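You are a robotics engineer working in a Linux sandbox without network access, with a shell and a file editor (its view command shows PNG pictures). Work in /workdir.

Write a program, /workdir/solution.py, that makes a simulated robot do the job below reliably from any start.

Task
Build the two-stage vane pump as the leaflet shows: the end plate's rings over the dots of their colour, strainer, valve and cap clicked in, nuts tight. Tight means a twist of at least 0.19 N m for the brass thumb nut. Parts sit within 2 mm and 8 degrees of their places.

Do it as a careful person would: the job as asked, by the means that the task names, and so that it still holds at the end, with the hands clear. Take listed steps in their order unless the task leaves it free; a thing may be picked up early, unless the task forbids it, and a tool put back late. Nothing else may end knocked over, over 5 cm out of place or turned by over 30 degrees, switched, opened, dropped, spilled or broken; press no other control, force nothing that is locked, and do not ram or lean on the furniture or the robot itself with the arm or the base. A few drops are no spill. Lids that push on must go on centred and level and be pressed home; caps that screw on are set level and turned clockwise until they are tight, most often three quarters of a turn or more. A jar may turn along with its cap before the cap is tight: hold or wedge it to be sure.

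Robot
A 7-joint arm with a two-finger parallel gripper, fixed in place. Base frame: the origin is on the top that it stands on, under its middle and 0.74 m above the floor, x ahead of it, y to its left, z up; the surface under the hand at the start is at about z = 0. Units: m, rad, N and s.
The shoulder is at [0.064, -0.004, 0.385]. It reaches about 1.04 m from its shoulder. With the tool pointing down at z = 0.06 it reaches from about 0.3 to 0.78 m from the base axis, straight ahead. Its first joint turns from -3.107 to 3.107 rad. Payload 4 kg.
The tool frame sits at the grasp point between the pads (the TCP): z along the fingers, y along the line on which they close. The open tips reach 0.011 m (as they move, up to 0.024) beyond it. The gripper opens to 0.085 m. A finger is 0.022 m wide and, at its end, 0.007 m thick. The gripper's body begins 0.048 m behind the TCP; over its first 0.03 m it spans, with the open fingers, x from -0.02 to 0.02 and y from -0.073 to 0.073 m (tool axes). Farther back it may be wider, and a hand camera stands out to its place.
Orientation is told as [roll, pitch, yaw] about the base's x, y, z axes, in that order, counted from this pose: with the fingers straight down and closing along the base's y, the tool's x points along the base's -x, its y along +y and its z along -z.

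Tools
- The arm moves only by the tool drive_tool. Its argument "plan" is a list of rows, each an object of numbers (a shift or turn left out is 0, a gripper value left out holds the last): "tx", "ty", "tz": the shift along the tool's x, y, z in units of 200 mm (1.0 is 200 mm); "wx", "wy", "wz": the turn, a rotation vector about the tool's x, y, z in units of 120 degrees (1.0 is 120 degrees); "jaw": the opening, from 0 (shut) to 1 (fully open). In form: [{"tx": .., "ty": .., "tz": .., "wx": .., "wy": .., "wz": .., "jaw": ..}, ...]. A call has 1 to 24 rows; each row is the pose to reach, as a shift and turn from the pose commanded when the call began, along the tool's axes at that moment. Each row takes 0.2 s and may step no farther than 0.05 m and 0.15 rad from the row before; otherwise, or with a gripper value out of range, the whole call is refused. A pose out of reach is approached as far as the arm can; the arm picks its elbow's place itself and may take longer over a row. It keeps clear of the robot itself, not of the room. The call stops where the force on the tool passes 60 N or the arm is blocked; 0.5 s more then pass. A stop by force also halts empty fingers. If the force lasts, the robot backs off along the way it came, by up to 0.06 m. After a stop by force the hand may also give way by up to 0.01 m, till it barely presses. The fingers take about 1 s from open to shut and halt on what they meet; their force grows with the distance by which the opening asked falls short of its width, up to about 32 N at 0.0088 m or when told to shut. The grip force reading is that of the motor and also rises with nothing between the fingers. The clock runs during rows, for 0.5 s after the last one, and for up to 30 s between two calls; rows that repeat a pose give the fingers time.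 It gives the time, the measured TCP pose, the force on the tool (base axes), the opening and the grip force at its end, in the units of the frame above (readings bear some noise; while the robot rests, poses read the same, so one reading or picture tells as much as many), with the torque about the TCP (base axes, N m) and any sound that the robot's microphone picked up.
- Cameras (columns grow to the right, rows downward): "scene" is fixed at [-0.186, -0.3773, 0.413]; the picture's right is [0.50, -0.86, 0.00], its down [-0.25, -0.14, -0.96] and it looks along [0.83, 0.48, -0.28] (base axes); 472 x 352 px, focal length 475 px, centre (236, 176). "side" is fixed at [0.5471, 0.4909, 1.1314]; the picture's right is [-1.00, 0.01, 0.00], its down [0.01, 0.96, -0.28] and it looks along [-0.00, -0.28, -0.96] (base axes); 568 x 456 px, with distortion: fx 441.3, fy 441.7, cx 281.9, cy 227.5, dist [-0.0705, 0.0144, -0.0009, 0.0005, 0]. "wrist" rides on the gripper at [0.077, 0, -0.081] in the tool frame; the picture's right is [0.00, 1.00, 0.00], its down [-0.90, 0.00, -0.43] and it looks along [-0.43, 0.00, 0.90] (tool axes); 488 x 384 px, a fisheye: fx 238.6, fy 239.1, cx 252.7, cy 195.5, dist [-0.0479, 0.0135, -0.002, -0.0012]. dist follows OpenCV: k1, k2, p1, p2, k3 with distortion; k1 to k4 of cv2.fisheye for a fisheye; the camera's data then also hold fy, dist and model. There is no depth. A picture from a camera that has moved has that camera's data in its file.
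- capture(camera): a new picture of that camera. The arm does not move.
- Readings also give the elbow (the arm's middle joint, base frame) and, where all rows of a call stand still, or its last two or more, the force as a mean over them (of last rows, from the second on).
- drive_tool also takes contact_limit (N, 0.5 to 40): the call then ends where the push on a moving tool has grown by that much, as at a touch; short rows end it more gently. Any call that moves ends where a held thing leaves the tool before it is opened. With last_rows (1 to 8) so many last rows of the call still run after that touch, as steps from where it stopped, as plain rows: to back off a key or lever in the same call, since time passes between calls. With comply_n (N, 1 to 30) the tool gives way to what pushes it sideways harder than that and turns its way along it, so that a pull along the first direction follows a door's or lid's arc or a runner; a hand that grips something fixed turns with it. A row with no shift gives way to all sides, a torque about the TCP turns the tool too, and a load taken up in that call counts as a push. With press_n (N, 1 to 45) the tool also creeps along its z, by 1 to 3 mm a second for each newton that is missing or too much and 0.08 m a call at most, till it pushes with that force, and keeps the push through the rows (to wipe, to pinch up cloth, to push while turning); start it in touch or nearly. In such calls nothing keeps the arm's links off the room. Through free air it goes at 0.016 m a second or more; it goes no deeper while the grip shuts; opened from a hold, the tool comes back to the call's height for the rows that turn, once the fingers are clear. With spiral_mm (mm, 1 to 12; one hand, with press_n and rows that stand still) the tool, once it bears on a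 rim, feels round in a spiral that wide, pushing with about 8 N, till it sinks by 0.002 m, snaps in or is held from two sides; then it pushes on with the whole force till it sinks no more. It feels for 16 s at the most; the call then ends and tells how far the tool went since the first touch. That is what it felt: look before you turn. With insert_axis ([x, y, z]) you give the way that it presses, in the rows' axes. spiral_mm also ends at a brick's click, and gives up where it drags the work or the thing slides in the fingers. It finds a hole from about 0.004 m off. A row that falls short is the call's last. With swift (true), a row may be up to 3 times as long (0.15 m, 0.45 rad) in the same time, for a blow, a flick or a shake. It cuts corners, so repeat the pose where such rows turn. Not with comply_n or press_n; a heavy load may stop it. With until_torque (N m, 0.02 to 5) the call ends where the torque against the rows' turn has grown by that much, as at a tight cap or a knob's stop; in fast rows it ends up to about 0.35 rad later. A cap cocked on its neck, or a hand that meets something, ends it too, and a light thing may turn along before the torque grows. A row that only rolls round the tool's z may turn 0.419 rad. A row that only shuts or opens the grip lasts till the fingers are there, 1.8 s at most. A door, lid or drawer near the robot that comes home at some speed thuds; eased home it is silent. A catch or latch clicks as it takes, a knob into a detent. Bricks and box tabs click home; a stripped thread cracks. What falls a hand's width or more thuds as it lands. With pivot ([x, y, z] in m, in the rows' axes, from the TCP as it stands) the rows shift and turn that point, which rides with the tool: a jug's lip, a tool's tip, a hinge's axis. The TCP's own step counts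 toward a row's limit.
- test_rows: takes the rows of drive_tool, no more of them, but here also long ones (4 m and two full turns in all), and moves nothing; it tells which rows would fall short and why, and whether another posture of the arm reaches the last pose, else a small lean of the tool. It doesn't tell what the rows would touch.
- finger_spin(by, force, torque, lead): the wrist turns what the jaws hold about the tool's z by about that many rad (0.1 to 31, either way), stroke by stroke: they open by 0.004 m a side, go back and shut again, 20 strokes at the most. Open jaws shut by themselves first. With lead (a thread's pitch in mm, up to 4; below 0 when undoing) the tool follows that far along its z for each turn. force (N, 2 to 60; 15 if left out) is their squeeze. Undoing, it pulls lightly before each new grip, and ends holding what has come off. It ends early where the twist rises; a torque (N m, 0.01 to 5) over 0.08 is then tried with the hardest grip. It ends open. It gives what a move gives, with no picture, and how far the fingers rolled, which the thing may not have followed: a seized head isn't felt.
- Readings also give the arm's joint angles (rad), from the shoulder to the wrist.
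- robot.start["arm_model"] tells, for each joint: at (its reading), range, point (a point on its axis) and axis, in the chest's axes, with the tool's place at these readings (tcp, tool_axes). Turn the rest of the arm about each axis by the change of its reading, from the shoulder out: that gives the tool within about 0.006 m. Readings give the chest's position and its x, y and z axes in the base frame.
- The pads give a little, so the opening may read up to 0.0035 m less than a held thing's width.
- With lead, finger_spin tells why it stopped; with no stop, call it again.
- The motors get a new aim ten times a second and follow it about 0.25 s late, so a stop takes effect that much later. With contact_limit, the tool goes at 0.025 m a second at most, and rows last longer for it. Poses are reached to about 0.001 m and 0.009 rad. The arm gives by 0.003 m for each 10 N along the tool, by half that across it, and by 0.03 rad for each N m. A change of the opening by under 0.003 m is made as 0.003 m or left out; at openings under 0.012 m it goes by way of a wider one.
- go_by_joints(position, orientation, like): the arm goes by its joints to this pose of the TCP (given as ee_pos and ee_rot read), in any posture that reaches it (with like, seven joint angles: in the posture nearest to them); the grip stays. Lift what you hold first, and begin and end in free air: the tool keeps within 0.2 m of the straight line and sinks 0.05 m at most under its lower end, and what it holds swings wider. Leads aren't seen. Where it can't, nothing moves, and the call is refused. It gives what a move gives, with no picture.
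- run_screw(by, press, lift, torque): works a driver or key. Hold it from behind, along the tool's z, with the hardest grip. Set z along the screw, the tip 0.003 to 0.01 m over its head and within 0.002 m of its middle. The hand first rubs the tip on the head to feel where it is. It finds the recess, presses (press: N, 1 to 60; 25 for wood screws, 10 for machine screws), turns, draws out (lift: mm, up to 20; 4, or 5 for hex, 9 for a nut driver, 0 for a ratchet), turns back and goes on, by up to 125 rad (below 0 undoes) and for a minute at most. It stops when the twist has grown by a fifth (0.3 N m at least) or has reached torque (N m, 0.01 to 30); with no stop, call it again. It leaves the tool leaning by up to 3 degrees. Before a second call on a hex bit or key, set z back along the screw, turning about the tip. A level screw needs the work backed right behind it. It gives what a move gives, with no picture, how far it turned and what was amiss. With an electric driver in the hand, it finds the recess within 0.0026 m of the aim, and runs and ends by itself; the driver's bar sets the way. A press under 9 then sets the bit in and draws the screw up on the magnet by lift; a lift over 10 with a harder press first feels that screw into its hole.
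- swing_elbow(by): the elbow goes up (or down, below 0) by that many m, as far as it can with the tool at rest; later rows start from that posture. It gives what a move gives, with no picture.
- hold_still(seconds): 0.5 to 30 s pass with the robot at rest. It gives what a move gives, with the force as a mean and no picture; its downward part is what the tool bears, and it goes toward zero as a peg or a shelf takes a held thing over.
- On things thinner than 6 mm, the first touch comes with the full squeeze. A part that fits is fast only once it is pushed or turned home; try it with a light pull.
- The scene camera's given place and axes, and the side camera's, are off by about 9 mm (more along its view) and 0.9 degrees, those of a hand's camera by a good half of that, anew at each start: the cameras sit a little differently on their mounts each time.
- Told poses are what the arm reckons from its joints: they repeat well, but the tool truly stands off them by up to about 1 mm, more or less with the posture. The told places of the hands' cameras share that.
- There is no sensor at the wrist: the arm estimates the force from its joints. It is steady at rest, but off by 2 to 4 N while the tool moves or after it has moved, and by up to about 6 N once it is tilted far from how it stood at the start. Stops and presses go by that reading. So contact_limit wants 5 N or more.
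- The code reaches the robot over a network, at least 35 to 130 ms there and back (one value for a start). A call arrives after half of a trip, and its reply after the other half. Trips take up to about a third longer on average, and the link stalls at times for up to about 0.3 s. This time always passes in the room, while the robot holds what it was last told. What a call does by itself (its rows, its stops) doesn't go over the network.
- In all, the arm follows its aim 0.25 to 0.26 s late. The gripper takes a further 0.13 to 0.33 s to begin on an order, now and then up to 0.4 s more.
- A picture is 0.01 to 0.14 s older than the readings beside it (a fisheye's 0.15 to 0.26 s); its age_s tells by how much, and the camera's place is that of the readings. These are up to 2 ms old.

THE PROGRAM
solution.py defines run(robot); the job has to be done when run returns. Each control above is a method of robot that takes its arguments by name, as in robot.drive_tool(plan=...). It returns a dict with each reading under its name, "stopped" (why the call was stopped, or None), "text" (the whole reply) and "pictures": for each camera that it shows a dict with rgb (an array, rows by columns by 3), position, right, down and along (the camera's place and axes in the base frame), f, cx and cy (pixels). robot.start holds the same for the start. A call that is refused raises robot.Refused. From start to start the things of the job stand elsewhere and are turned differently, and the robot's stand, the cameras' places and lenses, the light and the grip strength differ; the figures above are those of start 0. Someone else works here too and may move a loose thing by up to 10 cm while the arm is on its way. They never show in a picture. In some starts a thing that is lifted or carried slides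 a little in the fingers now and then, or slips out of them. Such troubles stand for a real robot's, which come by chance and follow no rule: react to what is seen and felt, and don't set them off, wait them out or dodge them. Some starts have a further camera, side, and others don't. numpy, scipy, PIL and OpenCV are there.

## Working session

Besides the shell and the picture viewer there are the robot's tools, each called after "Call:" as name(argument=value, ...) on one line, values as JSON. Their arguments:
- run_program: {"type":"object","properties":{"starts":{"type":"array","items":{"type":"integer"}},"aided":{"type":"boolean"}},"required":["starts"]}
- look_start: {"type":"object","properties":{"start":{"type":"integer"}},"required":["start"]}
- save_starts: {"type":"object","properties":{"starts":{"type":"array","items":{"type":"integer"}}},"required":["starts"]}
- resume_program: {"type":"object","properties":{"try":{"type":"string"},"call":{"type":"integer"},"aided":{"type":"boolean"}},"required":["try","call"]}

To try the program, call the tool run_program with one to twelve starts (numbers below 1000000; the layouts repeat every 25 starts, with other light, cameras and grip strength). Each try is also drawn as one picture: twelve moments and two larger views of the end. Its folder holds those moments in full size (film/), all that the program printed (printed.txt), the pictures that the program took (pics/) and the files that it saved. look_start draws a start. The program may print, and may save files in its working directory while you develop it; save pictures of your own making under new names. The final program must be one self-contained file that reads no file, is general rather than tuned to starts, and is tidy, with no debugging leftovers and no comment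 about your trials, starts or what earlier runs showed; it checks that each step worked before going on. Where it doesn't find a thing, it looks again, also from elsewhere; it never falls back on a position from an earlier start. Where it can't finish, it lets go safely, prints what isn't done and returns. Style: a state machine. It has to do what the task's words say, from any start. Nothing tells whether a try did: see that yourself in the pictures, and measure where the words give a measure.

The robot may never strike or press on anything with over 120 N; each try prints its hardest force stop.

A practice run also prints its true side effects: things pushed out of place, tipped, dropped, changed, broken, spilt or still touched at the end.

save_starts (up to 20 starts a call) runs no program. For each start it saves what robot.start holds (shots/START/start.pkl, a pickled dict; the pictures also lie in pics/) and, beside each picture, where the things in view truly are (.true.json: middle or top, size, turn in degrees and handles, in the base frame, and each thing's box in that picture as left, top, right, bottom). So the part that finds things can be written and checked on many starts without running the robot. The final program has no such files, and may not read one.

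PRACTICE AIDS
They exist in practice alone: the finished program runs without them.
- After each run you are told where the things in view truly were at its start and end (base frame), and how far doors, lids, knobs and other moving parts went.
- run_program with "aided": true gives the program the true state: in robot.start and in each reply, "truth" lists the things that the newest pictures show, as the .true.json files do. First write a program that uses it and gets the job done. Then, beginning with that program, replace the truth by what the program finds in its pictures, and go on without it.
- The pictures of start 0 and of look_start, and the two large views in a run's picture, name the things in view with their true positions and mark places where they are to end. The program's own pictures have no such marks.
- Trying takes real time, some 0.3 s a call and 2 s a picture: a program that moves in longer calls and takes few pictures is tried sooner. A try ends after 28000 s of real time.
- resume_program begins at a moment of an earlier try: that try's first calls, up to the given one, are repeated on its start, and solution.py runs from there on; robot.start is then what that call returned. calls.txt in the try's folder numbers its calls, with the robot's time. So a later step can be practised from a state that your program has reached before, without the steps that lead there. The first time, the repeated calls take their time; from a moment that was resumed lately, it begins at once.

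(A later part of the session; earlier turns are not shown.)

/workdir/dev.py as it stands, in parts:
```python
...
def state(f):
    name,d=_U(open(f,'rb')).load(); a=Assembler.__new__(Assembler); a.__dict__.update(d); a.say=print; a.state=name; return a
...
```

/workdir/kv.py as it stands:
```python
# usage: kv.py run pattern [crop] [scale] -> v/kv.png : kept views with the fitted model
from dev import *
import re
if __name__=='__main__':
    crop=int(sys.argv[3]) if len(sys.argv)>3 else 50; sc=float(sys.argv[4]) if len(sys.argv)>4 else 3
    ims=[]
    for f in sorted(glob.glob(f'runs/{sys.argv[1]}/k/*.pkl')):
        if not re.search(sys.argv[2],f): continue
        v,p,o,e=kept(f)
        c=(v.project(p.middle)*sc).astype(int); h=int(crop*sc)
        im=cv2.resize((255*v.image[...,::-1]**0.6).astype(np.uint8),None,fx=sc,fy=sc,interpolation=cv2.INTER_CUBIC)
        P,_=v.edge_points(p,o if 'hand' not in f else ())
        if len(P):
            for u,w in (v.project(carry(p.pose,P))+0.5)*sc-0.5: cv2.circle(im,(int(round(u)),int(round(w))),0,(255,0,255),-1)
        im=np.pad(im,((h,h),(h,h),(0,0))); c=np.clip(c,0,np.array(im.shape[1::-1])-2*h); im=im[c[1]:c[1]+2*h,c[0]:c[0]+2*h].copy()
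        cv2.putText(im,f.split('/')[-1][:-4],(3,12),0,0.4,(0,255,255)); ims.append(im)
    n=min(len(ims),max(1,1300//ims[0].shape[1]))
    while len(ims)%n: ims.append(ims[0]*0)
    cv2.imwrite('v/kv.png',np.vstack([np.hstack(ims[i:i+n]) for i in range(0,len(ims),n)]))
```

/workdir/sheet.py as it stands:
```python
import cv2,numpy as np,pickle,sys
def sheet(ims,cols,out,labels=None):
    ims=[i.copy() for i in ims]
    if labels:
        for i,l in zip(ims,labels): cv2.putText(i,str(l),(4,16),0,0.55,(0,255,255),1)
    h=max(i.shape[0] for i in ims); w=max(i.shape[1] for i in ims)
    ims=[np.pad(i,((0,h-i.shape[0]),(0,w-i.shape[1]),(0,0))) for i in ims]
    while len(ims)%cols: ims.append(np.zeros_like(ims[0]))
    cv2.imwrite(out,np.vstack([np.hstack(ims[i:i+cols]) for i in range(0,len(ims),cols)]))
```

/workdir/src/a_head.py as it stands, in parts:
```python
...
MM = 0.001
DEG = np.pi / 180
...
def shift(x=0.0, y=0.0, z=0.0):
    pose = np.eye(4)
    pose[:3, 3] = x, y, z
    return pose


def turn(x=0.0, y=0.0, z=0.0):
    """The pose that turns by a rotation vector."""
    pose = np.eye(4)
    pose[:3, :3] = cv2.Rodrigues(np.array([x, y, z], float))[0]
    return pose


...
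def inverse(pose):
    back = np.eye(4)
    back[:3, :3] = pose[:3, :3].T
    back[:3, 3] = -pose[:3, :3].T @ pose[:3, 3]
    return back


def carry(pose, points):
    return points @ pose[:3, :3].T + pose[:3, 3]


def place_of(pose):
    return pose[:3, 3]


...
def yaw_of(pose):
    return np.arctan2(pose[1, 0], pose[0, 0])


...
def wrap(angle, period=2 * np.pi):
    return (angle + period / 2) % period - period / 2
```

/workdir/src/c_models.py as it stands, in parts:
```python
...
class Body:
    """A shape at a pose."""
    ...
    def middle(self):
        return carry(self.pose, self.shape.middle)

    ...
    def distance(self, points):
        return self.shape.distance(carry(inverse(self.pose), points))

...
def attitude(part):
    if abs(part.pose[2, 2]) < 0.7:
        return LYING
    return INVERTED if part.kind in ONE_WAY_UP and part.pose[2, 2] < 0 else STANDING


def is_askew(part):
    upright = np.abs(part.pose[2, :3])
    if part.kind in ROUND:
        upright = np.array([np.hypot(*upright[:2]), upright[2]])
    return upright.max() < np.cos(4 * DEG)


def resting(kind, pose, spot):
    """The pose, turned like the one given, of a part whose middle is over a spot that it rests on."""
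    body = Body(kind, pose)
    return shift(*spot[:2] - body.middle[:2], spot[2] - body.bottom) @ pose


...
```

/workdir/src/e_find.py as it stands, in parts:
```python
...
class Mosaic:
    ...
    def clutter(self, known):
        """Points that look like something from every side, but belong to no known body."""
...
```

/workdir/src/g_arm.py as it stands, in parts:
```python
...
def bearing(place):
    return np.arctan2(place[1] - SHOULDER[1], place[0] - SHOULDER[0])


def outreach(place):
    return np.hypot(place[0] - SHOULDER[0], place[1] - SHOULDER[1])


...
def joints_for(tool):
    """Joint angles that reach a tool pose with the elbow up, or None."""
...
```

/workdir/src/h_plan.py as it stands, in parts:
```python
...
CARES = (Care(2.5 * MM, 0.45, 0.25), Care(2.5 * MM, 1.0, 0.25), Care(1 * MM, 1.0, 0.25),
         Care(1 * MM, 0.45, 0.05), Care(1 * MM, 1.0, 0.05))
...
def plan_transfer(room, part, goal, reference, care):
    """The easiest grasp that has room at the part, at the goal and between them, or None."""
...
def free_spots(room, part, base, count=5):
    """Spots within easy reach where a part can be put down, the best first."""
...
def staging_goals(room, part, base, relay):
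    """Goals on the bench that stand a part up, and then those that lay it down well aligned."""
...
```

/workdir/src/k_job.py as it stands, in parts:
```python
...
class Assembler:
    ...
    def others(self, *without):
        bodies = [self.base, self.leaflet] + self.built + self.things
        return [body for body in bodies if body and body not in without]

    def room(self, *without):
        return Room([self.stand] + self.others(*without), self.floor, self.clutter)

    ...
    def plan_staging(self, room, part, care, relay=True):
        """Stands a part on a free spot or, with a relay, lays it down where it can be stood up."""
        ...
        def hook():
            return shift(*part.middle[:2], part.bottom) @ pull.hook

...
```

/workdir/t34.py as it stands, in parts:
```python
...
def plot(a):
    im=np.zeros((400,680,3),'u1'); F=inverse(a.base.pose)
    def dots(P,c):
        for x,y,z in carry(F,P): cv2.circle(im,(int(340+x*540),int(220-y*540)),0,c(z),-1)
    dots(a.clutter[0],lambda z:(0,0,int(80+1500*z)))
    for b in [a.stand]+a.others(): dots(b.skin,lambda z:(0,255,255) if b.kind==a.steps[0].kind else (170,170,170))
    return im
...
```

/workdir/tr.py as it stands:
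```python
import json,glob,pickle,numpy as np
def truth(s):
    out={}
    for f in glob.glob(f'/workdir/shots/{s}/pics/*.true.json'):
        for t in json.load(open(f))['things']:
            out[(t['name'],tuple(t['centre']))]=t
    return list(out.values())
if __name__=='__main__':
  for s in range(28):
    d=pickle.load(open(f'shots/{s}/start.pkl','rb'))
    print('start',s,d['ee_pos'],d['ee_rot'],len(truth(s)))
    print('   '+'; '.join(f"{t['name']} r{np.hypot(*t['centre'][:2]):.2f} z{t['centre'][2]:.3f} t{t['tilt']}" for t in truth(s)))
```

```bash
cd /workdir && export OMP_NUM_THREADS=1 OPENBLAS_NUM_THREADS=1; grep -n -B7 -A3 "no free way" runs/024_start4/log.txt | cut -c1-220 | head -50; ls runs/024_start4/k | tail -12; python3 kv.py 024_start4 'hover_cap' 120 1.6
```

```text
122-release [261 446s real 687 cpu 125] short stator
123-check [263 450s real 690 cpu 125] short stator
124-   [266 452s] seat short stator sup 0.79 n 237 merit 0.41 [-0.4  0.1 -0.1] [0. 0. 0.] true[-0.5  0.   0.3] tilt 0
125-   [266 452s] empty short vane sup 0.75 n 42 merit 0.00
126-choose [266 452s real 692 cpu 125] short vane
127-approach [266 452s real 694 cpu 127] short vane
128-   [266 452s] plan short vane hold [-8.92  0.   35.39] up [ 0.34 -0.   -0.94] True 0.013
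129:   [266 452s] TROUBLE there is no free way 
130-recover [266 452s real 698 cpu 131] short vane
131-survey [269 461s real 702 cpu 131] short vane
132-   [309 532s] surveyed 13 missing [] ['cap 0.40 standing']
133-choose [309 532s real 888 cpu 196] short vane
134-approach [309 532s real 892 cpu 198] short vane
135-   [309 532s] plan short vane hold [-8.92  0.   35.39] up [ 0.34 -0.   -0.94] True 0.023
136:   [309 532s] TROUBLE there is no free way 
137-recover [309 532s real 909 cpu 204] short vane
138-survey [312 565s real 917 cpu 204] short vane
139-   [353 634s] surveyed 13 missing [] []
140-choose [353 634s real 1066 cpu 259] short vane
141-approach [353 634s real 1069 cpu 261] short vane
142-   [353 634s] plan short vane hold [-8.92  0.   35.39] up [ 0.34 -0.   -0.94] True 0.023
143:   [353 634s] TROUBLE there is no free way 
144-recover [353 634s real 1075 cpu 266] short vane
145-survey [356 667s real 1084 cpu 266] short vane
146-   [397 737s] surveyed 13 missing [] []
0449_hand_short_vane.pkl
0460_seat_short_vane.pkl
0465_hover_end_plate.pkl
0474_hand_end_plate.pkl
0487_seat_end_plate.pkl
0492_hover_cap.pkl
0538_hover_cap.pkl
0584_hover_cap.pkl
0630_hover_cap.pkl
0676_hover_cap.pkl
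0722_hover_cap.pkl
0768_hover_cap.pkl
```

View /workdir/v/kv.png

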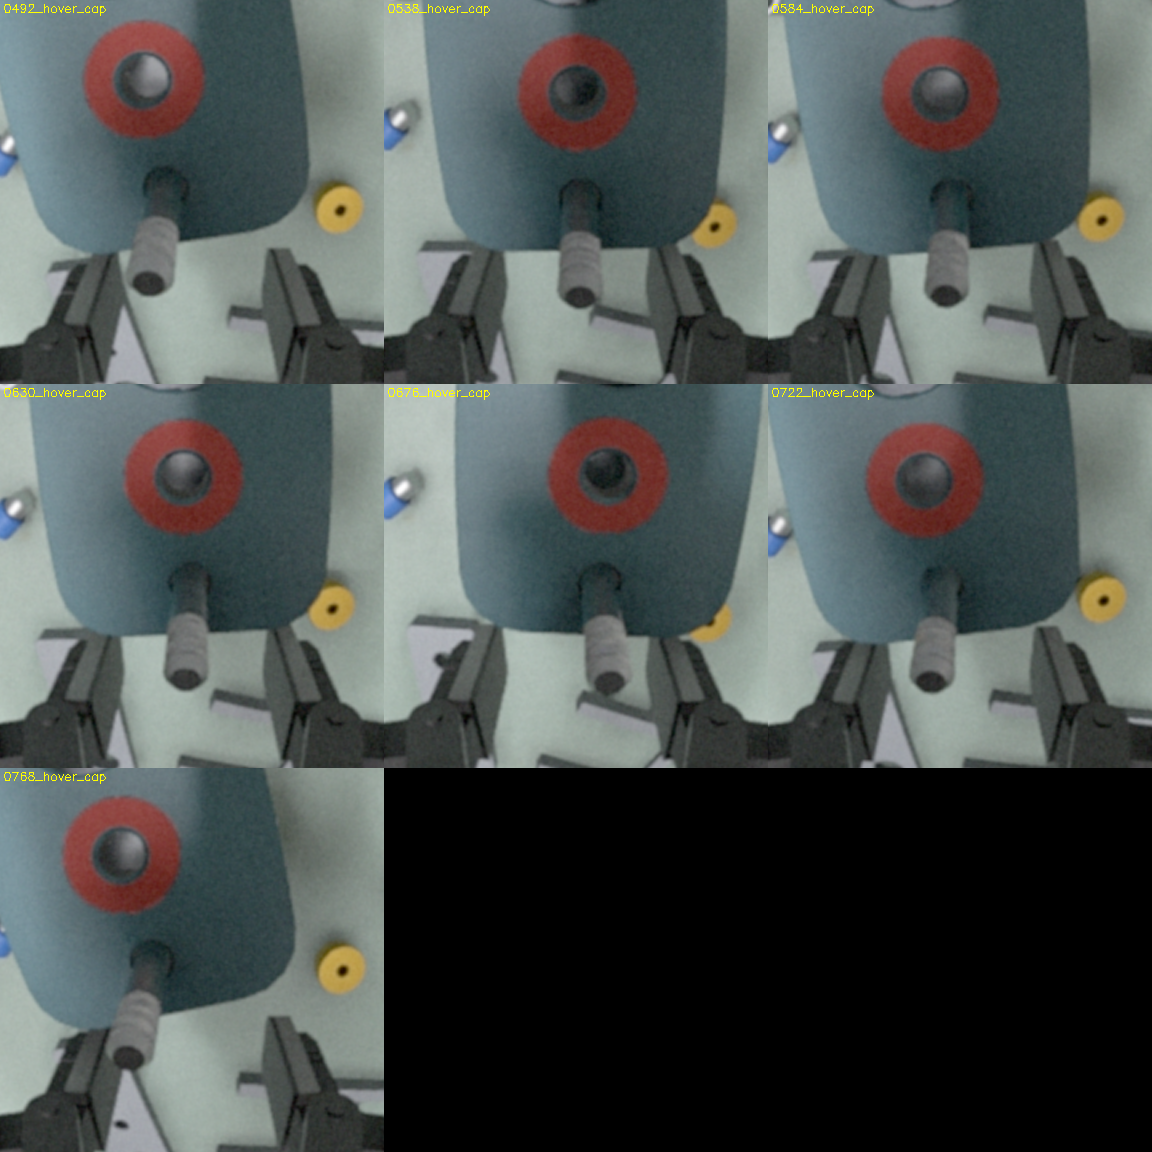

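```bash
cd /workdir && export OMP_NUM_THREADS=1 OPENBLAS_NUM_THREADS=1; for s in 0 1 3 4 16 20 23; do echo == $s; grep -A4 "^drag" runs/024_start$s/log.txt | grep -v -e ^choose -e '^--' | cut -c1-200 | sed -e 's/stopped in row [0-9]*: the force on the tool changed by as much as was asked.*got/TOUCH/' | head -10; done; python3 - <<'E'
from dev import *
for s in (0,1,3,4,16,20,23):
    for f in sorted(glob.glob(f'runs/024_start{s}/st/*.pkl'),key=lambda f:int(f.split('/')[-1][:-4])):
        a=state(f)
        if a.state=='drag':
            p=a.part; print(s,f.split('/')[-1],p.kind,'r %.3f'%outreach(p.middle),'lean %.0f'%(np.arcsin(a.pull.hook[2,0])/DEG),'len %.2f'%np.linalg.norm(a.pull.way),'dir %.0f'%(wrap(np.arctan2(-a.pull.way[1],-a.pull.way[0])-bearing(p.middle))/DEG),'yaw %.0f'%(wrap(yaw_of(p.pose)-bearing(p.middle),np.pi)/DEG),joints_for(shift(*p.middle[:2],p.bottom)@a.pull.hook))
E
```

```text
== 0
drag [245 402s real 820 cpu 198] short stator
   [249 409s] hover short stator sup 0.66 n 266 merit 0.62 [-0.1 -0.3 -0. ] [-0.   0.  -0.2] true[ 1.3 -1.3  1.8] tilt 0
   [255 426s] drawn None [ 3.5  2.  -2.9]
   [260 430s] hover short stator sup 0.20 n 266 merit 0.00 [0.1 1.3 0. ] [ 0.  -0.   8.9] true[213.1 210.4   1.8] tilt 0
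   [260 430s] TROUBLE the short stator isn't where it was 
drag [302 490s real 1011 cpu 256] short stator
   [306 528s] hover short stator sup 0.80 n 262 merit 0.74 [ 0.4 -0.  -0. ] [-0.  0. -0.] true[ 1.7 -0.2  1.1] tilt 0
   [312 545s] drawn None [ 4.5  2.6 -1.1]
   [317 550s] hover short stator sup 0.77 n 259 merit 0.70 [-3.5 -0.3  0. ] [ 0.  -0.  11.8] true[ 1.  -0.9  1.1] tilt 0
== 1
drag [234 423s real 658 cpu 124] short stator
   [238 439s] hover short stator sup 0.76 n 266 merit 0.71 [ 0.  -0.5 -0. ] [-0.  0. -0.] true[-0.   0.5  0.7] tilt 0
   [243 451s] drawn None [5.5 1.  3.5]
   [248 456s] hover short stator sup 0.77 n 265 merit 0.73 [-1.5  2.3  0. ] [-0.   0.  -7.3] true[-0.5  0.7  0.7] tilt 0
drag [248 456s real 681 cpu 125] short stator
   [251 461s] hover short stator sup 0.82 n 294 merit 0.71 [ 0.  -0.4 -0. ] [ 0. -0.  0.] true[-0.2  0.4  0.7] tilt 0
   [255 470s] drawn None [4.2 2.8 0.1]
   [260 474s] hover short stator sup 0.79 n 296 merit 0.70 [-0.8  3.7  0. ] [-0.   0.  -4.3] true[-0.1  0.5  0.7] tilt 0
== 3
drag [211 360s real 620 cpu 121] short stator
   [215 366s] hover short stator sup 0.80 n 265 merit 0.76 [ 0.2 -0.3  0. ] [-0.  -0.  -0.1] true[1.6 0.1 0.5] tilt 0
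   [221 382s] drawn None [-1.  -2.4  1. ]
   [226 387s] hover short stator sup 0.75 n 265 merit 0.69 [-2.1  0.3  0. ] [-0.  -0.  -7.7] true[ 0.7 -0.4  0.5] tilt 0
== 4
drag [225 382s real 636 cpu 124] short stator
   [228 388s] hover short stator sup 0.82 n 301 merit 0.77 [ 0.1  0.1 -0. ] [0. 0. 0.] true[ 0.4 -0.1  0.5] tilt 0
   [234 406s] drawn None [ 0.5 -1.1  2. ]
   [239 411s] hover short stator sup 0.82 n 302 merit 0.76 [-2.2 -1.5  0. ] [ 0.   0.  11.2] true[ 0.1 -0.3  0.5] tilt 0
== 16
drag [310 560s real 1059 cpu 290] short stator
   [313 565s] hover short stator sup 0.83 n 266 merit 0.78 [ 0.2 -0.6 -0. ] [ 0.   0.  -0.2] true[ 0.3 -0.4  0.8] tilt 0
   [319 582s] drawn None [ 0.5 -0.9 -0.2]
   [324 587s] hover short stator sup 0.17 n 266 merit 0.00 [ 1.9 -0.8  0. ] [ 0.   0.  -1.8] true[ 210.3 -137.4    0.8] tilt 0
   [324 587s] TROUBLE the short stator isn't where it was 
== 20
drag [136 264s real 690 cpu 203] tall stator
   [140 271s] hover tall stator sup 0.82 n 305 merit 0.77 [ 0.1  0.  -0. ] [ 0.  -0.   0.2] true[-0.   0.2  1.4] tilt 0
   [145 286s] drawn None [4.3 1.2 0.2]
   [150 291s] hover tall stator sup 0.86 n 304 merit 0.76 [-1.5  2.3  0. ] [ 0.  -0.   2.4] true[ 0.2 -0.2  1.4] tilt 0
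== 23
drag [82 166s real 451 cpu 102] tall stator
   [85 171s] hover tall stator sup 0.74 n 256 merit 0.69 [0.2 0.2 0. ] [ 0.  -0.   0.2] true[-0.9 -0.2  0. ] tilt 0
   [91 188s] drawn None [2.  1.4 3. ]
   [96 193s] hover tall stator sup 0.84 n 261 merit 0.76 [-5.5  0.9  0. ] [-0.   0.  -1.9] true[-1.2 -0.3  0. ] tilt 0
0 245.pkl short stator r 0.902 lean 38 len 0.24 dir 15 yaw 67 [ 0.35  1.52  0.    0.5   0.    0.46 -0.  ]
0 302.pkl short stator r 0.944 lean 45 len 0.24 dir 0 yaw 62 [0.42 1.66 0.   0.24 0.   0.46 0.  ]
1 234.pkl short stator r 0.867 lean 30 len 0.12 dir 15 yaw 84 [ 0.42  1.47  0.    0.53  0.    0.62 -0.  ]
1 248.pkl short stator r 0.753 lean 10 len 0.06 dir 30 yaw 79 [0.38 1.37 0.   0.64 0.   0.96 0.  ]
3 211.pkl short stator r 0.867 lean 30 len 0.24 dir -30 yaw -70 [-1.23  1.47  0.    0.53  0.    0.62 -0.  ]
4 225.pkl short stator r 0.829 lean 20 len 0.24 dir -30 yaw 71 [0.65 1.49 0.   0.4  0.   0.9  0.  ]
16 310.pkl short stator r 0.861 lean 30 len 0.24 dir -30 yaw -57 [0.21 1.44 0.   0.59 0.   0.59 0.  ]
20 136.pkl tall stator r 0.818 lean 20 len 0.15 dir 30 yaw 51 [0.4  1.41 0.   0.54 0.   0.84 0.  ]
23 82.pkl tall stator r 0.868 lean 30 len 0.24 dir 45 yaw 41 [-0.29  1.45  0.    0.52  0.    0.64  0.  ]
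```

```bash
cd /workdir && export OMP_NUM_THREADS=1 OPENBLAS_NUM_THREADS=1; grep -A8 "324 587s. TROUBLE" runs/024_start16/log.txt | cut -c1-200; ls runs/024_start16/st | sort -n | tail -22 | head -8 | tr '\n' ' '; cat > t40.py <<'E'
from dev import *
from t34 import plot
def states(run,name=None):
    for f in sorted(glob.glob(f'runs/{run}/st/*.pkl'),key=lambda f:int(f.split('/')[-1][:-4])):
        a=state(f); a.n=int(f.split('/')[-1][:-4])
        if name is None or a.state==name: yield a
def describe(a,p):
    near=sorted((round(1e3*b.distance(p.skin).min()),b.kind) for b in a.others(p))[:3]
    print(p.kind,'r %.3f'%outreach(p.middle),carry(inverse(a.base.pose),p.middle)/MM,attitude(p),is_askew(p),'bottom %.1f'%(p.bottom/MM),'yaw-bearing %.0f'%(wrap(yaw_of(p.pose)-bearing(p.middle),np.pi)/DEG),near,'clutter %.0f'%(1e3*p.distance(a.clutter[0]).min()))
if __name__=='__main__':
    a=list(states('024_start16','recover'))[-2]; print(a.n)
    describe(a,a.part); b=list(states('024_start8','recover'))[-2]; describe(b,b.part)
    c=list(states('024_start23','recover'))[-2]; describe(c,c.part)
    sheet([plot(a),plot(b),plot(c)],2,'v/a.png')
E
python3 t40.py
```

```text
   [324 587s] TROUBLE the short stator isn't where it was 
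recover [324 587s real 1072 cpu 291] short stator
survey [327 591s real 1074 cpu 291] short stator
   [366 643s] surveyed 13 missing [] []
choose [366 643s real 1184 cpu 346] short stator
make_room [366 643s real 1184 cpu 347] short stator
   [366 643s] TROUBLE the short stator can't be grasped 
recover [366 643s real 1184 cpu 347] short stator
survey [369 676s real 1191 cpu 347] short stator
287.pkl 290.pkl 294.pkl 299.pkl 303.pkl 305.pkl 307.pkl 310.pkl 523
short stator r 0.829 [-213.75  292.08    9.51] standing False bottom -0.5 yaw-bearing -59 [(43, 'leaflet'), (157, 'short vane'), (220, 'base')] clutter 310
short vane r 0.490 [ 40.26 -30.08  16.  ] standing False bottom 7.3 yaw-bearing 22 [(0, 'base'), (13, 'tall stator'), (29, 'tall rotor')] clutter 314
nut r 0.637 [-64.57  78.32   7.  ] inverted False bottom -0.0 yaw-bearing 30 [(21, 'base'), (50, 'tall stator'), (71, 'middle plate')] clutter 413
```

View /workdir/v/a.png

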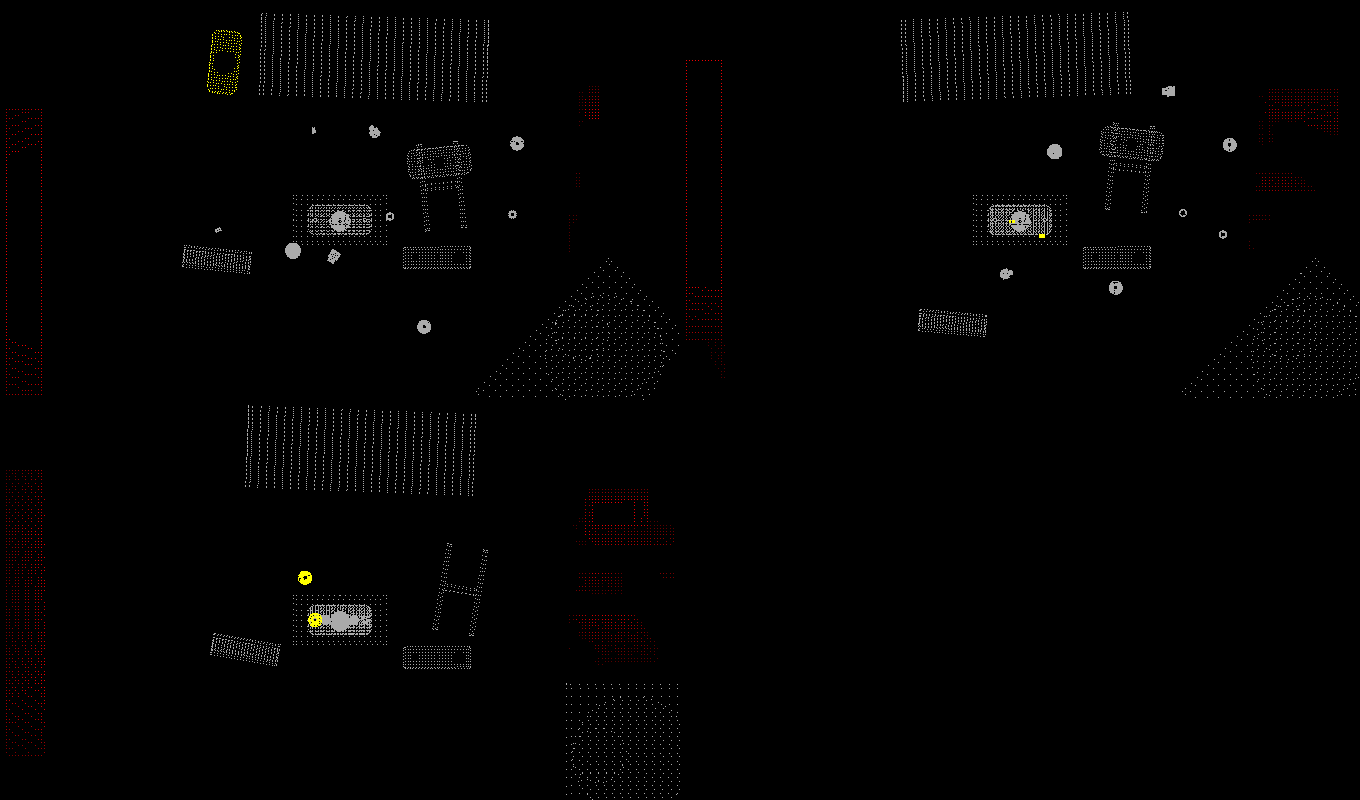

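```bash
cd /workdir && export OMP_NUM_THREADS=1 OPENBLAS_NUM_THREADS=1; cat > t41.py <<'E'
from t40 import *
a=list(states('024_start23','recover'))[-2]; p=a.part; room=a.room(p)
def tell(tr):
    T=tr.source@inverse(tr.hold); U=tr.target@inverse(tr.hold)
    return 'lean %.0f/%.0f hold %s'%(np.arcsin(T[2,0])/DEG,np.arcsin(U[2,0])/DEG,place_of(tr.hold)/MM)
if __name__=='__main__':
  for care in CARES:
    t0=time.time(); out=[]
    for goal in list(staging_goals(room,p,a.base,True))[:5]:
        tr=plan_transfer(room,p,goal,bearing(place_of(goal.pose)),care)
        out.append(tr and tell(tr))
        if tr:
            st=Body(p.kind,tr.target); t2=a.plan_staging(room,st,care,relay=False); out.append(t2 and '-> '+tell(t2))
    print(care,out,'%.0fs'%(time.time()-t0))
  spot=free_spots(room,p,a.base)[0]; q=Body('nut',resting('nut',turn(x=np.pi),spot))
  for care in CARES[:2]:
    tr=a.plan_staging(room,q,care); print('free',tr and tell(tr))
E
python3 t41.py; grep -B3 -A3 "doesn't click" runs/024_start20/log.txt runs/024_start0/log.txt | cut -d- -f2- | cut -c1-250| sed -e 's/stopped in row [0-9]*: the force on the tool changed by as much as was asked.*got/TOUCH/' | grep -v -e ^survey -e ^recover
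```

```text
Care(margin=0.0025, sideways=0.45, cover=0.25) [None, None, None, None, None] 0s
Care(margin=0.0025, sideways=1.0, cover=0.25) [None, None, None, None, None] 1s
Care(margin=0.001, sideways=1.0, cover=0.25) [None, None, None, None, None] 1s
Care(margin=0.001, sideways=0.45, cover=0.05) [None, None, None, None, None] 0s
Care(margin=0.001, sideways=1.0, cover=0.05) [None, None, None, None, None] 1s
free None
free lean -30/60 hold [-2.25  0.   17.26]
click [550 941s real 1299 cpu 344] cap
   [551 943s] press [-0.1  0.8 -1.4] [-4.8 -6.5 27.1] 
   [553 961s] press [ 0.1  1.  -1.2] [0.7 0.4 7.8] the tool went since the first touch: [0.0001, -0.0004, -0.0001]
runs/024_start20/log.txt:   [554 961s] TROUBLE the cap doesn't click in 
put_away [555 962s real 1419 cpu 344] cap
bring [556 964s real 1421 cpu 344] cap
-
click [585 999s real 1439 cpu 344] cap
   [586 1001s] press [-0.1  0.8  0.2] [-4.  -4.9 25.7] 
   [588 1011s] press [ 0.7  1.4 -0.5] [1.5 0.3 1.6] the tool went since the first touch: [0.0002, -0.0018, 0.0003] | stopped in row 5: it sank and bears again, or is held from two sides; the commanded pose is now the measured one
runs/024_start20/log.txt:   [589 1012s] TROUBLE the cap doesn't click in 
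put_away [590 1013s real 1496 cpu 344] cap
bring [591 1014s real 1498 cpu 345] cap
-
click [535 863s real 1267 cpu 272] strainer
   [536 864s] press [-0.2  0.6  4.1] [-9.6 -5.  26.6] 
   [538 869s] press [ 1.4  1.  -1.2] [-0.5  0.2  2.5] the tool went since the first touch: [-0.0006, -0.0012, -0.0051] | stopped in row 5: it sank and bears again, or is held from two sides; the commanded pose is now the measured one
runs/024_start0/log.txt:   [539 870s] TROUBLE the strainer doesn't click in 
put_away [540 871s real 1300 cpu 272] strainer
bring [541 873s real 1303 cpu 272] strainer
```

```bash
cd /workdir && for r in 020 024; do for d in runs/${r}_start*; do echo "== $d"; grep -B2 -A3 "^click" $d/log.txt | grep -e 'down\|press' -e ^click | sed -e 's/stopped in row [0-9]*: the force on the tool changed by as much as was asked.*got/TOUCH/' -e 's/stopped in row.*//' -e 's/  */ /g' -e 's/^click.*\] /C /' -e 's/\[[0-9]* [0-9]*s\]//' -e 's/the tool went since the first touch//' | tr '\n' ' ' | sed 's/ down/\ndown/g' | cut -c1-220; echo; done; done | grep -v '^ *$' | head -70
```

```text
== runs/020_start19
down [0.1 0.4 0.2] [-0.5 -0.7 1.6] TOUCH C cap   press [-0.1 0.6 -1.7] [-6.6 -1.9 29.2] heard: snap  
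down [-0.4 0.6 6.3] [-1. -0.7 2.5] TOUCH C valve   press [-0.3 0.4 -1.4] [-6.6 -1.8 27.6] heard: snap  
down [-0.1 0. 0.1] [-1.3 -1.1 2.9]  C strainer   press [-0.2 0. -2. ] [-6.9 -2.9 29. ] heard: snap 
== runs/020_start2
== runs/020_start24
== runs/020_start6
down [1.7 0.6 3.4] [-0.8 -2.2 -2.8] heard: snap | TOUCH C cap   press [1.5 0.8 0.2] [-10.5 -5.2 30.9]    press [ 2.4 0.9 -0.2] [-0.5 1.2 0.4] : [-0.0012, -0.0013, 0.0002] |   
down [-2.2 2.1 36.6] [-2.1 -1.8 2.9] heard: pop | stops so far: 2, the hardest at 81 N | TOUCH C cap   press [-2.2 2.1 36.4] [-9.4 -4.3 28.6] stops so far: 2, the hardest at 81 N   press [-1.8 6.1 36.5] [2.5 2.7 5. ] : [
down [ 0.3 0.2 -2.2] [0.2 0.6 0.4] stops so far: 2, the hardest at 81 N C cap   press [-2.3 0.8 -3.8] [-6.1 -1. 28.5] stops so far: 2, the hardest at 81 N   press [-4. 1.2 -3.5] [-4.4 -1.1 8. ] : [0.001, 0.0009, -0.0001]
down [-0.1 -0.1 -1.5] [-0.3 -1.1 -0.3] stops so far: 2, the hardest at 81 N C cap   press [-4.2 0.8 -5.6] [-3.7 -1.1 23.8] stops so far: 2, the hardest at 81 N   press [-4.7 0.7 -5.6] [1.8 5.9 5.2] : [0.0, -0.0001, 0.0] 
down [ 0.8 -0.5 -2.1] [-0.8 1.3 0.9] stops so far: 2, the hardest at 81 N C cap   press [-2.7 0.8 -3.7] [-5.5 0.1 27.7] stops so far: 2, the hardest at 81 N   press [-1.7 1. -3.6] [ 4.9 -2.7 7.2] : [-0.001, -0.0008, 0.00
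down [-0. -0.1 -1.8] [-0.6 0.5 -0.3] stops so far: 2, the hardest at 81 N C cap   press [-2.8 0.6 -3.7] [-5.2 0.1 26.7] stops so far: 2, the hardest at 81 N   press [-3.4 0.8 -3.9] [0.1 3.1 6. ] : [0.0002, -0.0001, 0.0] 
down [ 0.1 0.4 -1.4] [ 0.2 -0.3 -0.9] stops so far: 2, the hardest at 81 N C cap   press [-2.3 1. -3.5] [-4.7 -1.5 28.6] stops so far: 2, the hardest at 81 N   press [-2. 1. -3.3] [ 2.9 -2.6 9.8] : [-0.0007, 0.0, 0.0001]
down [ 0.2 0. -1. ] [-0.3 0.2 0.7] stops so far: 2, the hardest at 81 N C cap   press [-1.3 0.3 -3.5] [-6. -0.9 28.5] stops so far: 2, the hardest at 81 N   press [-4. -1.5 -3.6] [-4.4 0.1 8. ] : [0.0003, 0.0031, -0.0002
== runs/024_start0
down [ 1.1 0.5 -0.9] [-0.4 0.1 -1. ] heard: snap | TOUCH C cap   press [ 1.1 0.4 -1.3] [-11.2 -5.7 30.6]   
down [-0.2 0.4 7.3] [1.3 0.2 2.9] TOUCH C valve   press [-0.3 1.2 -1.5] [-7.5 -5.3 28.1] heard: snap  
down [-0.2 0.3 7.1] [-1.3 -0.9 0.9] TOUCH C strainer   press [-0.2 0.6 4.1] [-9.6 -5. 26.6]    press [ 1.4 1. -1.2] [-0.5 0.2 2.5] : [-0.0006, -0.0012, -0.0051] |   
down [0.6 0.1 1.4] [-0.3 -0.1 1.2] TOUCH C strainer   press [ 0.3 0.5 -0.8] [-10. -4.4 28.1] heard: snap 
== runs/024_start1
down [-0.1 -0.2 3.2] [0.2 1.1 1.7] TOUCH C cap   press [ 0.5 -1.1 -1.6] [-7.3 -3. 28.9] heard: snap  
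down [-0.2 -1. 7.5] [ 1.3 -2.3 2.3] TOUCH C valve   press [-0.8 -0.9 -1.1] [-5.7 -2.3 28.4] heard: snap  
down [ 0.1 -0.5 6.2] [ 0.4 0.3 -0.8] TOUCH C strainer   press [ 0.3 -0.8 -2.1] [-8. -2.8 27.2] heard: snap 
== runs/024_start16
== runs/024_start20
down [-1. 0.5 3.5] [ 1.4 -0.5 1.6] TOUCH C cap   press [-0.1 0.8 -1.4] [-4.8 -6.5 27.1]    press [ 0.1 1. -1.2] [0.7 0.4 7.8] : [0.0001, -0.0004, -0.0001]  
down [-0.3 0.1 3.9] [ 0.4 -0.3 2. ] TOUCH C cap   press [-0.1 0.8 0.2] [-4. -4.9 25.7]    press [ 0.7 1.4 -0.5] [1.5 0.3 1.6] : [0.0002, -0.0018, 0.0003] |   
down [-0.3 0.6 2.8] [ 1.1 -1. 1.8] TOUCH C cap   press [ 0.5 1. -0.9] [-6.1 -6.7 31.3] heard: snap  
down [0.4 0.5 6.4] [1.8 0.2 1.1] TOUCH C valve   press [ 0.2 0.7 -1. ] [-4.6 -4. 28.5] heard: snap  
down [0.1 0.4 0.2] [ 1.2 -0.9 3.8]  C strainer   press [-0.4 0.4 -2.1] [-6.4 -4.9 30.4] heard: snap 
== runs/024_start23
down [ 0. -0.1 1.9] [-1.8 0.7 1.1]  C cap   press [-0.3 -0.3 -1.6] [-10.9 5.6 26.4] heard: snap  
down [ 0.8 -0.5 6.6] [ 0.6 -0.6 -3.3] TOUCH C valve   press [ 0.2 -0.3 -0.3] [-10.9 4.5 30. ] heard: snap  
down [ 0.1 -0.4 0.9] [-2.8 2.5 -0.8]  C strainer   press [-0.9 -0.4 -2.9] [-11.3 5.9 30.2] heard: snap 
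== runs/024_start3
down [ 0.1 0.3 -0.1] [-1.2 -0.8 3.6]  C cap   press [-0. 0.2 -1.5] [-5.1 10.9 29.9] heard: snap  
down [-0.5 0.2 6.4] [0.1 0.5 2.8] TOUCH C valve   press [-1.4 0.4 -1.4] [-2.2 6.7 27.6] heard: snap  
down [-0.2 0.6 0.3] [-0.9 0.7 4.7]  C strainer   press [-1.1 0.4 -2.4] [-3.3 8.4 28.5] heard: snap 
== runs/024_start4
== runs/024_start8
```

```bash
cd /workdir && python3 - <<'E'
import glob,re,collections,numpy as np
S=collections.defaultdict(list)
for f in sorted(glob.glob('runs/02[04]_start*/log.txt')):
    for l in open(f):
        m=re.match(r'\s+\[(\d+) \d+s\] (hand|hover|seat) (.*) sup (\S+) n (\d+) (?:merit (\S+))? *\[(.*?)\] \[(.*?)\]',l)
        if m:
            d=np.array(m[7].split(),float); r=np.array(m[8].split(),float)
            S[m[2],m[3]].append((float(m[4]),int(m[5]),float(m[6] or 0),np.abs(d).max(),np.abs(r).max()))
            if m[2]=='hand' and (np.abs(d).max()>1.6 or np.abs(r).max()>2.5 or float(m[4])<0.4): print(f.split('/')[1],re.sub(' +',' ',l.strip())[:130])
for k,v in sorted(S.items()):
    v=np.array(v)
    if k[0]=='hand': print(k,len(v),'sup',np.percentile(v[:,0],[0,20,50]).round(2),'n',v[:,1].min(),'d',np.percentile(v[:,3],[50,100]),'r',np.percentile(v[:,4],[50,100]))
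    else: print(k,len(v),'merit',np.sort(v[:,2])[:9],'n',np.sort(v[:,1])[:4])
E
```

```text
020_start2 [154 279s] hand tall vane sup 0.32 n 9 [-0.2 0. -0.5] [-0. 0.3 0. ] true[-1.6 -0.2 -0.3] tilt 0
020_start2 [344 545s] hand cap sup 0.48 n 171 [-1.3 -0.3 -0.1] [ 0. -3.4 -0. ] true[-0.7 0.8 -0.2] tilt 90
020_start6 [70 155s] hand tall rotor sup 0.69 n 239 [-1.9 0.5 0.8] [-0. 0.5 -0. ] true[ 0.5 -0.7 1. ] tilt 0
020_start6 [334 607s] hand short vane sup 0.36 n 7 [-0.3 0. -0.6] [ 0. -0. -0.] true[ 0.1 -2.4 -0.3] tilt 2
020_start6 [409 700s] hand cap sup 0.65 n 157 [-1.9 0.8 0.6] [ 0. 0.7 -0. ] true[ 0.2 -0.2 1.9] tilt 1
020_start6 [441 744s] hand cap sup 0.61 n 172 [-0.4 0.4 -3.1] [ 0. -1.8 0. ] true[1.4 0.6 2.8] tilt 0
020_start6 [507 853s] hand cap sup 0.66 n 174 [-1.9 0.5 0.9] [ 0. 0.7 -0. ] true[ 0.5 -0. 1.6] tilt 0
020_start6 [519 883s] hand cap sup 0.53 n 165 [ 0. 0.1 -2.5] [-0. -1.7 -0. ] true[ 0.5 -0.1 1.1] tilt 18
020_start6 [622 1049s] hand cap sup 0.63 n 170 [-0.1 0.1 -0.8] [-0. -3.9 -0. ] true[ 0.8 -0. 1.1] tilt 6
020_start6 [644 1076s] hand cap sup 0.62 n 167 [-1.7 0.4 0.8] [0. 0.1 0. ] true[0.9 0.2 2.5] tilt 0
024_start0 [376 632s] hand short vane sup 0.31 n 8 [-0.2 0. -0.3] [ 0. 0.1 -0. ] true[ 0.6 -0.7 0.6] tilt 0
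024_start1 [94 188s] hand tall stator sup 0.66 n 198 [-1.9 -0.8 2.2] [ 0.1 -0. -0.1] true[0.7 0.6 0.7] tilt 1
024_start1 [361 616s] hand cap sup 0.45 n 146 [-2.1 -0.5 1.3] [ 0. 5.6 -0. ] true[2.5 1. 2.7] tilt 11
024_start20 [187 347s] hand tall vane sup 0.39 n 11 [-0. -0.1 0.2] [ 0. -0.5 -0. ] true[ 1.2 -0.9 0.4] tilt 1
024_start20 [421 753s] hand short vane sup 0.36 n 24 [ 0.1 -0. 0.3] [ 0. -0.1 -0. ] true[ 1.2 -0.8 0.8] tilt 0
024_start20 [510 872s] hand cap sup 0.55 n 174 [-0.3 0.6 1.3] [-0. -2.7 0. ] true[ 1.3 -0.3 1.6] tilt 90
024_start20 [528 909s] hand cap sup 0.48 n 150 [0.3 0.2 0.8] [ 0. 3.5 -0. ] true[-0.9 -0.2 -0.7] tilt 0
024_start20 [560 970s] hand cap sup 0.46 n 171 [-2.1 0.2 0.2] [ 0. 2.8 -0. ] true[2.8 1.4 4.4] tilt 12
024_start20 [595 1020s] hand cap sup 0.49 n 159 [-2.1 -0. 0.3] [0. 3. 0.] true[3.1 2.1 4.7] tilt 12
024_start23 [136 255s] hand tall vane sup 0.26 n 7 [-0.5 0. -1.1] [ 0. 0.3 -0. ] true[-2. -0.3 -0.8] tilt 0
024_start23 [286 517s] hand short vane sup 0.39 n 12 [0.9 0. 1.3] [-0. 0.2 0. ] true[-3. 0.2 1.9] tilt 2
024_start23 [434 767s] hand end plate sup 0.78 n 290 [-1.8 -0.5 -0.2] [-0. -0. 0.1] true[-1.1 -0.9 -0.9] tilt 0
024_start3 [70 154s] hand tall rotor sup 0.70 n 191 [-0.1 0.4 1.7] [ 0.1 -0.5 0.5] true[1.1 0.7 2.4] tilt 0
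024_start3 [126 242s] hand tall vane sup 0.36 n 13 [0.3 0.1 0.7] [-0. -0.3 0. ] true[ 1.5 -1.5 1.6] tilt 0
024_start3 [327 511s] hand cap sup 0.57 n 167 [-0.2 0.3 1.8] [-0. -0.1 0. ] true[ 2.2 -1.3 2. ] tilt 1
024_start3 [496 764s] hand nut sup 0.79 n 76 [-0.3 0.5 1.9] [ 0. 0.1 -0. ] true[-177.6 314.8 -150.7] tilt 0
024_start3 [538 1020s] hand nut sup 0.74 n 72 [-0.6 0.3 1.7] [ 0. 0.5 -0. ] true[ 2.1 -1.4 1.8] tilt 1
024_start4 [411 797s] hand short vane sup 0.39 n 24 [-0.2 -0. -0.1] [-0. -0.8 0. ] true[ 0. -0.7 0.6] tilt 0
024_start4 [428 827s] hand short vane sup 0.33 n 6 [0.4 0. 0.6] [ 0. 0.2 -0. ] true[-0.3 -1.1 0.6] tilt 1
024_start4 [474 886s] hand end plate sup 0.70 n 288 [-1.7 0.3 -0.3] [-0. -0. -0.2] true[-0.1 -0.3 -0.1] tilt 0
('hand', 'cap') 29 sup [0.45 0.5  0.6 ] n 146.0 d [1.3 3.1] r [0.6 5.6]
('hand', 'end plate') 9 sup [0.7  0.74 0.76] n 288.0 d [1.2 1.8] r [0.2 0.3]
('hand', 'middle plate') 11 sup [0.72 0.72 0.76] n 186.0 d [0.7 1.6] r [0.2 0.4]
('hand', 'nut') 16 sup [0.54 0.56 0.62] n 71.0 d [1.05 1.9 ] r [1.15 1.9 ]
('hand', 'short rotor') 12 sup [0.56 0.58 0.64] n 186.0 d [0.8 1.4] r [1.8 2.3]
('hand', 'short stator') 11 sup [0.63 0.64 0.65] n 215.0 d [1.  1.4] r [0.2 0.9]
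('hand', 'short vane') 22 sup [0.31 0.39 0.52] n 6.0 d [0.3 1.3] r [0.2 0.8]
('hand', 'spacer') 12 sup [0.55 0.58 0.63] n 56.0 d [0.65 1.4 ] r [0.75 1.3 ]
('hand', 'strainer') 19 sup [0.42 0.48 0.56] n 80.0 d [0.6 1.6] r [0.4 2.1]
('hand', 'tall rotor') 12 sup [0.55 0.57 0.6 ] n 191.0 d [0.95 1.9 ] r [0.95 1.3 ]
('hand', 'tall stator') 13 sup [0.6  0.62 0.64] n 192.0 d [0.9 2.2] r [0.2 0.6]
('hand', 'tall vane') 24 sup [0.26 0.42 0.6 ] n 6.0 d [0.5 1.2] r [0.3 1.5]
('hand', 'valve') 15 sup [0.43 0.55 0.62] n 70.0 d [0.6 1.3] r [0.3 0.9]
('hover', 'cap') 28 merit [0.   0.   0.   0.   0.   0.   0.   0.22 0.23] n [0. 0. 0. 0.]
('hover', 'end plate') 9 merit [0.56 0.59 0.6  0.6  0.6  0.61 0.61 0.62 0.62] n [315. 316. 317. 318.]
('hover', 'middle plate') 11 merit [0.57 0.59 0.61 0.61 0.62 0.62 0.62 0.62 0.62] n [228. 228. 230. 230.]
('hover', 'nut') 17 merit [0.6  0.6  0.6  0.61 0.61 0.62 0.62 0.62 0.62] n [102. 102. 102. 102.]
('hover', 'short rotor') 13 merit [0.48 0.55 0.56 0.58 0.58 0.6  0.6  0.62 0.62] n [223. 224. 225. 240.]
('hover', 'short stator') 25 merit [0.   0.   0.42 0.62 0.62 0.66 0.68 0.68 0.69] n [252. 259. 261. 262.]
('hover', 'short vane') 28 merit [0.   0.29 0.43 0.44 0.51 0.56 0.58 0.6  0.62] n [ 0. 60. 60. 62.]
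('hover', 'spacer') 12 merit [0.4  0.41 0.43 0.43 0.48 0.48 0.48 0.48 0.49] n [100. 100. 100. 100.]
('hover', 'strainer') 18 merit [0.22 0.44 0.44 0.45 0.45 0.45 0.46 0.46 0.46] n [117. 121. 135. 135.]
('hover', 'tall rotor') 15 merit [0.   0.   0.47 0.47 0.48 0.52 0.55 0.57 0.58] n [199. 242. 242. 248.]
('hover', 'tall stator') 20 merit [0.58 0.6  0.63 0.64 0.66 0.66 0.66 0.67 0.67] n [249. 256. 261. 262.]
('hover', 'tall vane') 28 merit [0.01 0.04 0.09 0.4  0.44 0.46 0.47 0.47 0.47] n [46. 62. 68. 71.]
('hover', 'valve') 15 merit [0.63 0.64 0.65 0.66 0.66 0.67 0.67 0.67 0.68] n [111. 111. 111. 112.]
('seat', 'cap') 6 merit [0.   0.32 0.32 0.35 0.35 0.36] n [156. 189. 189. 189.]
('seat', 'end plate') 9 merit [0.   0.   0.   0.37 0.38 0.39 0.4  0.42 0.47] n [266. 268. 287. 288.]
('seat', 'middle plate') 11 merit [0.   0.   0.   0.23 0.25 0.26 0.26 0.27 0.29] n [167. 169. 170. 170.]
('seat', 'nut') 11 merit [0.   0.   0.47 0.48 0.51 0.51 0.52 0.53 0.57] n [102. 102. 102. 102.]
('seat', 'short rotor') 11 merit [0.   0.   0.   0.32 0.33 0.36 0.38 0.39 0.39] n [136. 145. 146. 152.]
('seat', 'short stator') 10 merit [0.   0.   0.   0.38 0.4  0.4  0.41 0.41 0.41] n [193. 209. 219. 224.]
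('seat', 'short vane') 19 merit [0.   0.   0.   0.   0.   0.   0.29 0.29 0.3 ] n [14. 16. 16. 16.]
('seat', 'spacer') 12 merit [0.   0.   0.16 0.2  0.21 0.22 0.23 0.23 0.23] n [68. 68. 68. 69.]
('seat', 'strainer') 6 merit [0.   0.2  0.2  0.21 0.25 0.26] n [120. 120. 121. 121.]
('seat', 'tall rotor') 13 merit [0.   0.   0.   0.   0.23 0.24 0.25 0.25 0.27] n [127. 161. 172. 177.]
('seat', 'tall stator') 12 merit [0.   0.   0.   0.   0.44 0.44 0.46 0.47 0.47] n [207. 217. 221. 221.]
('seat', 'tall vane') 34 merit [0. 0. 0. 0. 0. 0. 0. 0. 0.] n [0. 0. 0. 0.]
('seat', 'valve') 6 merit [0.   0.53 0.54 0.59 0.59 0.6 ] n [ 90.  90. 104. 104.]
```

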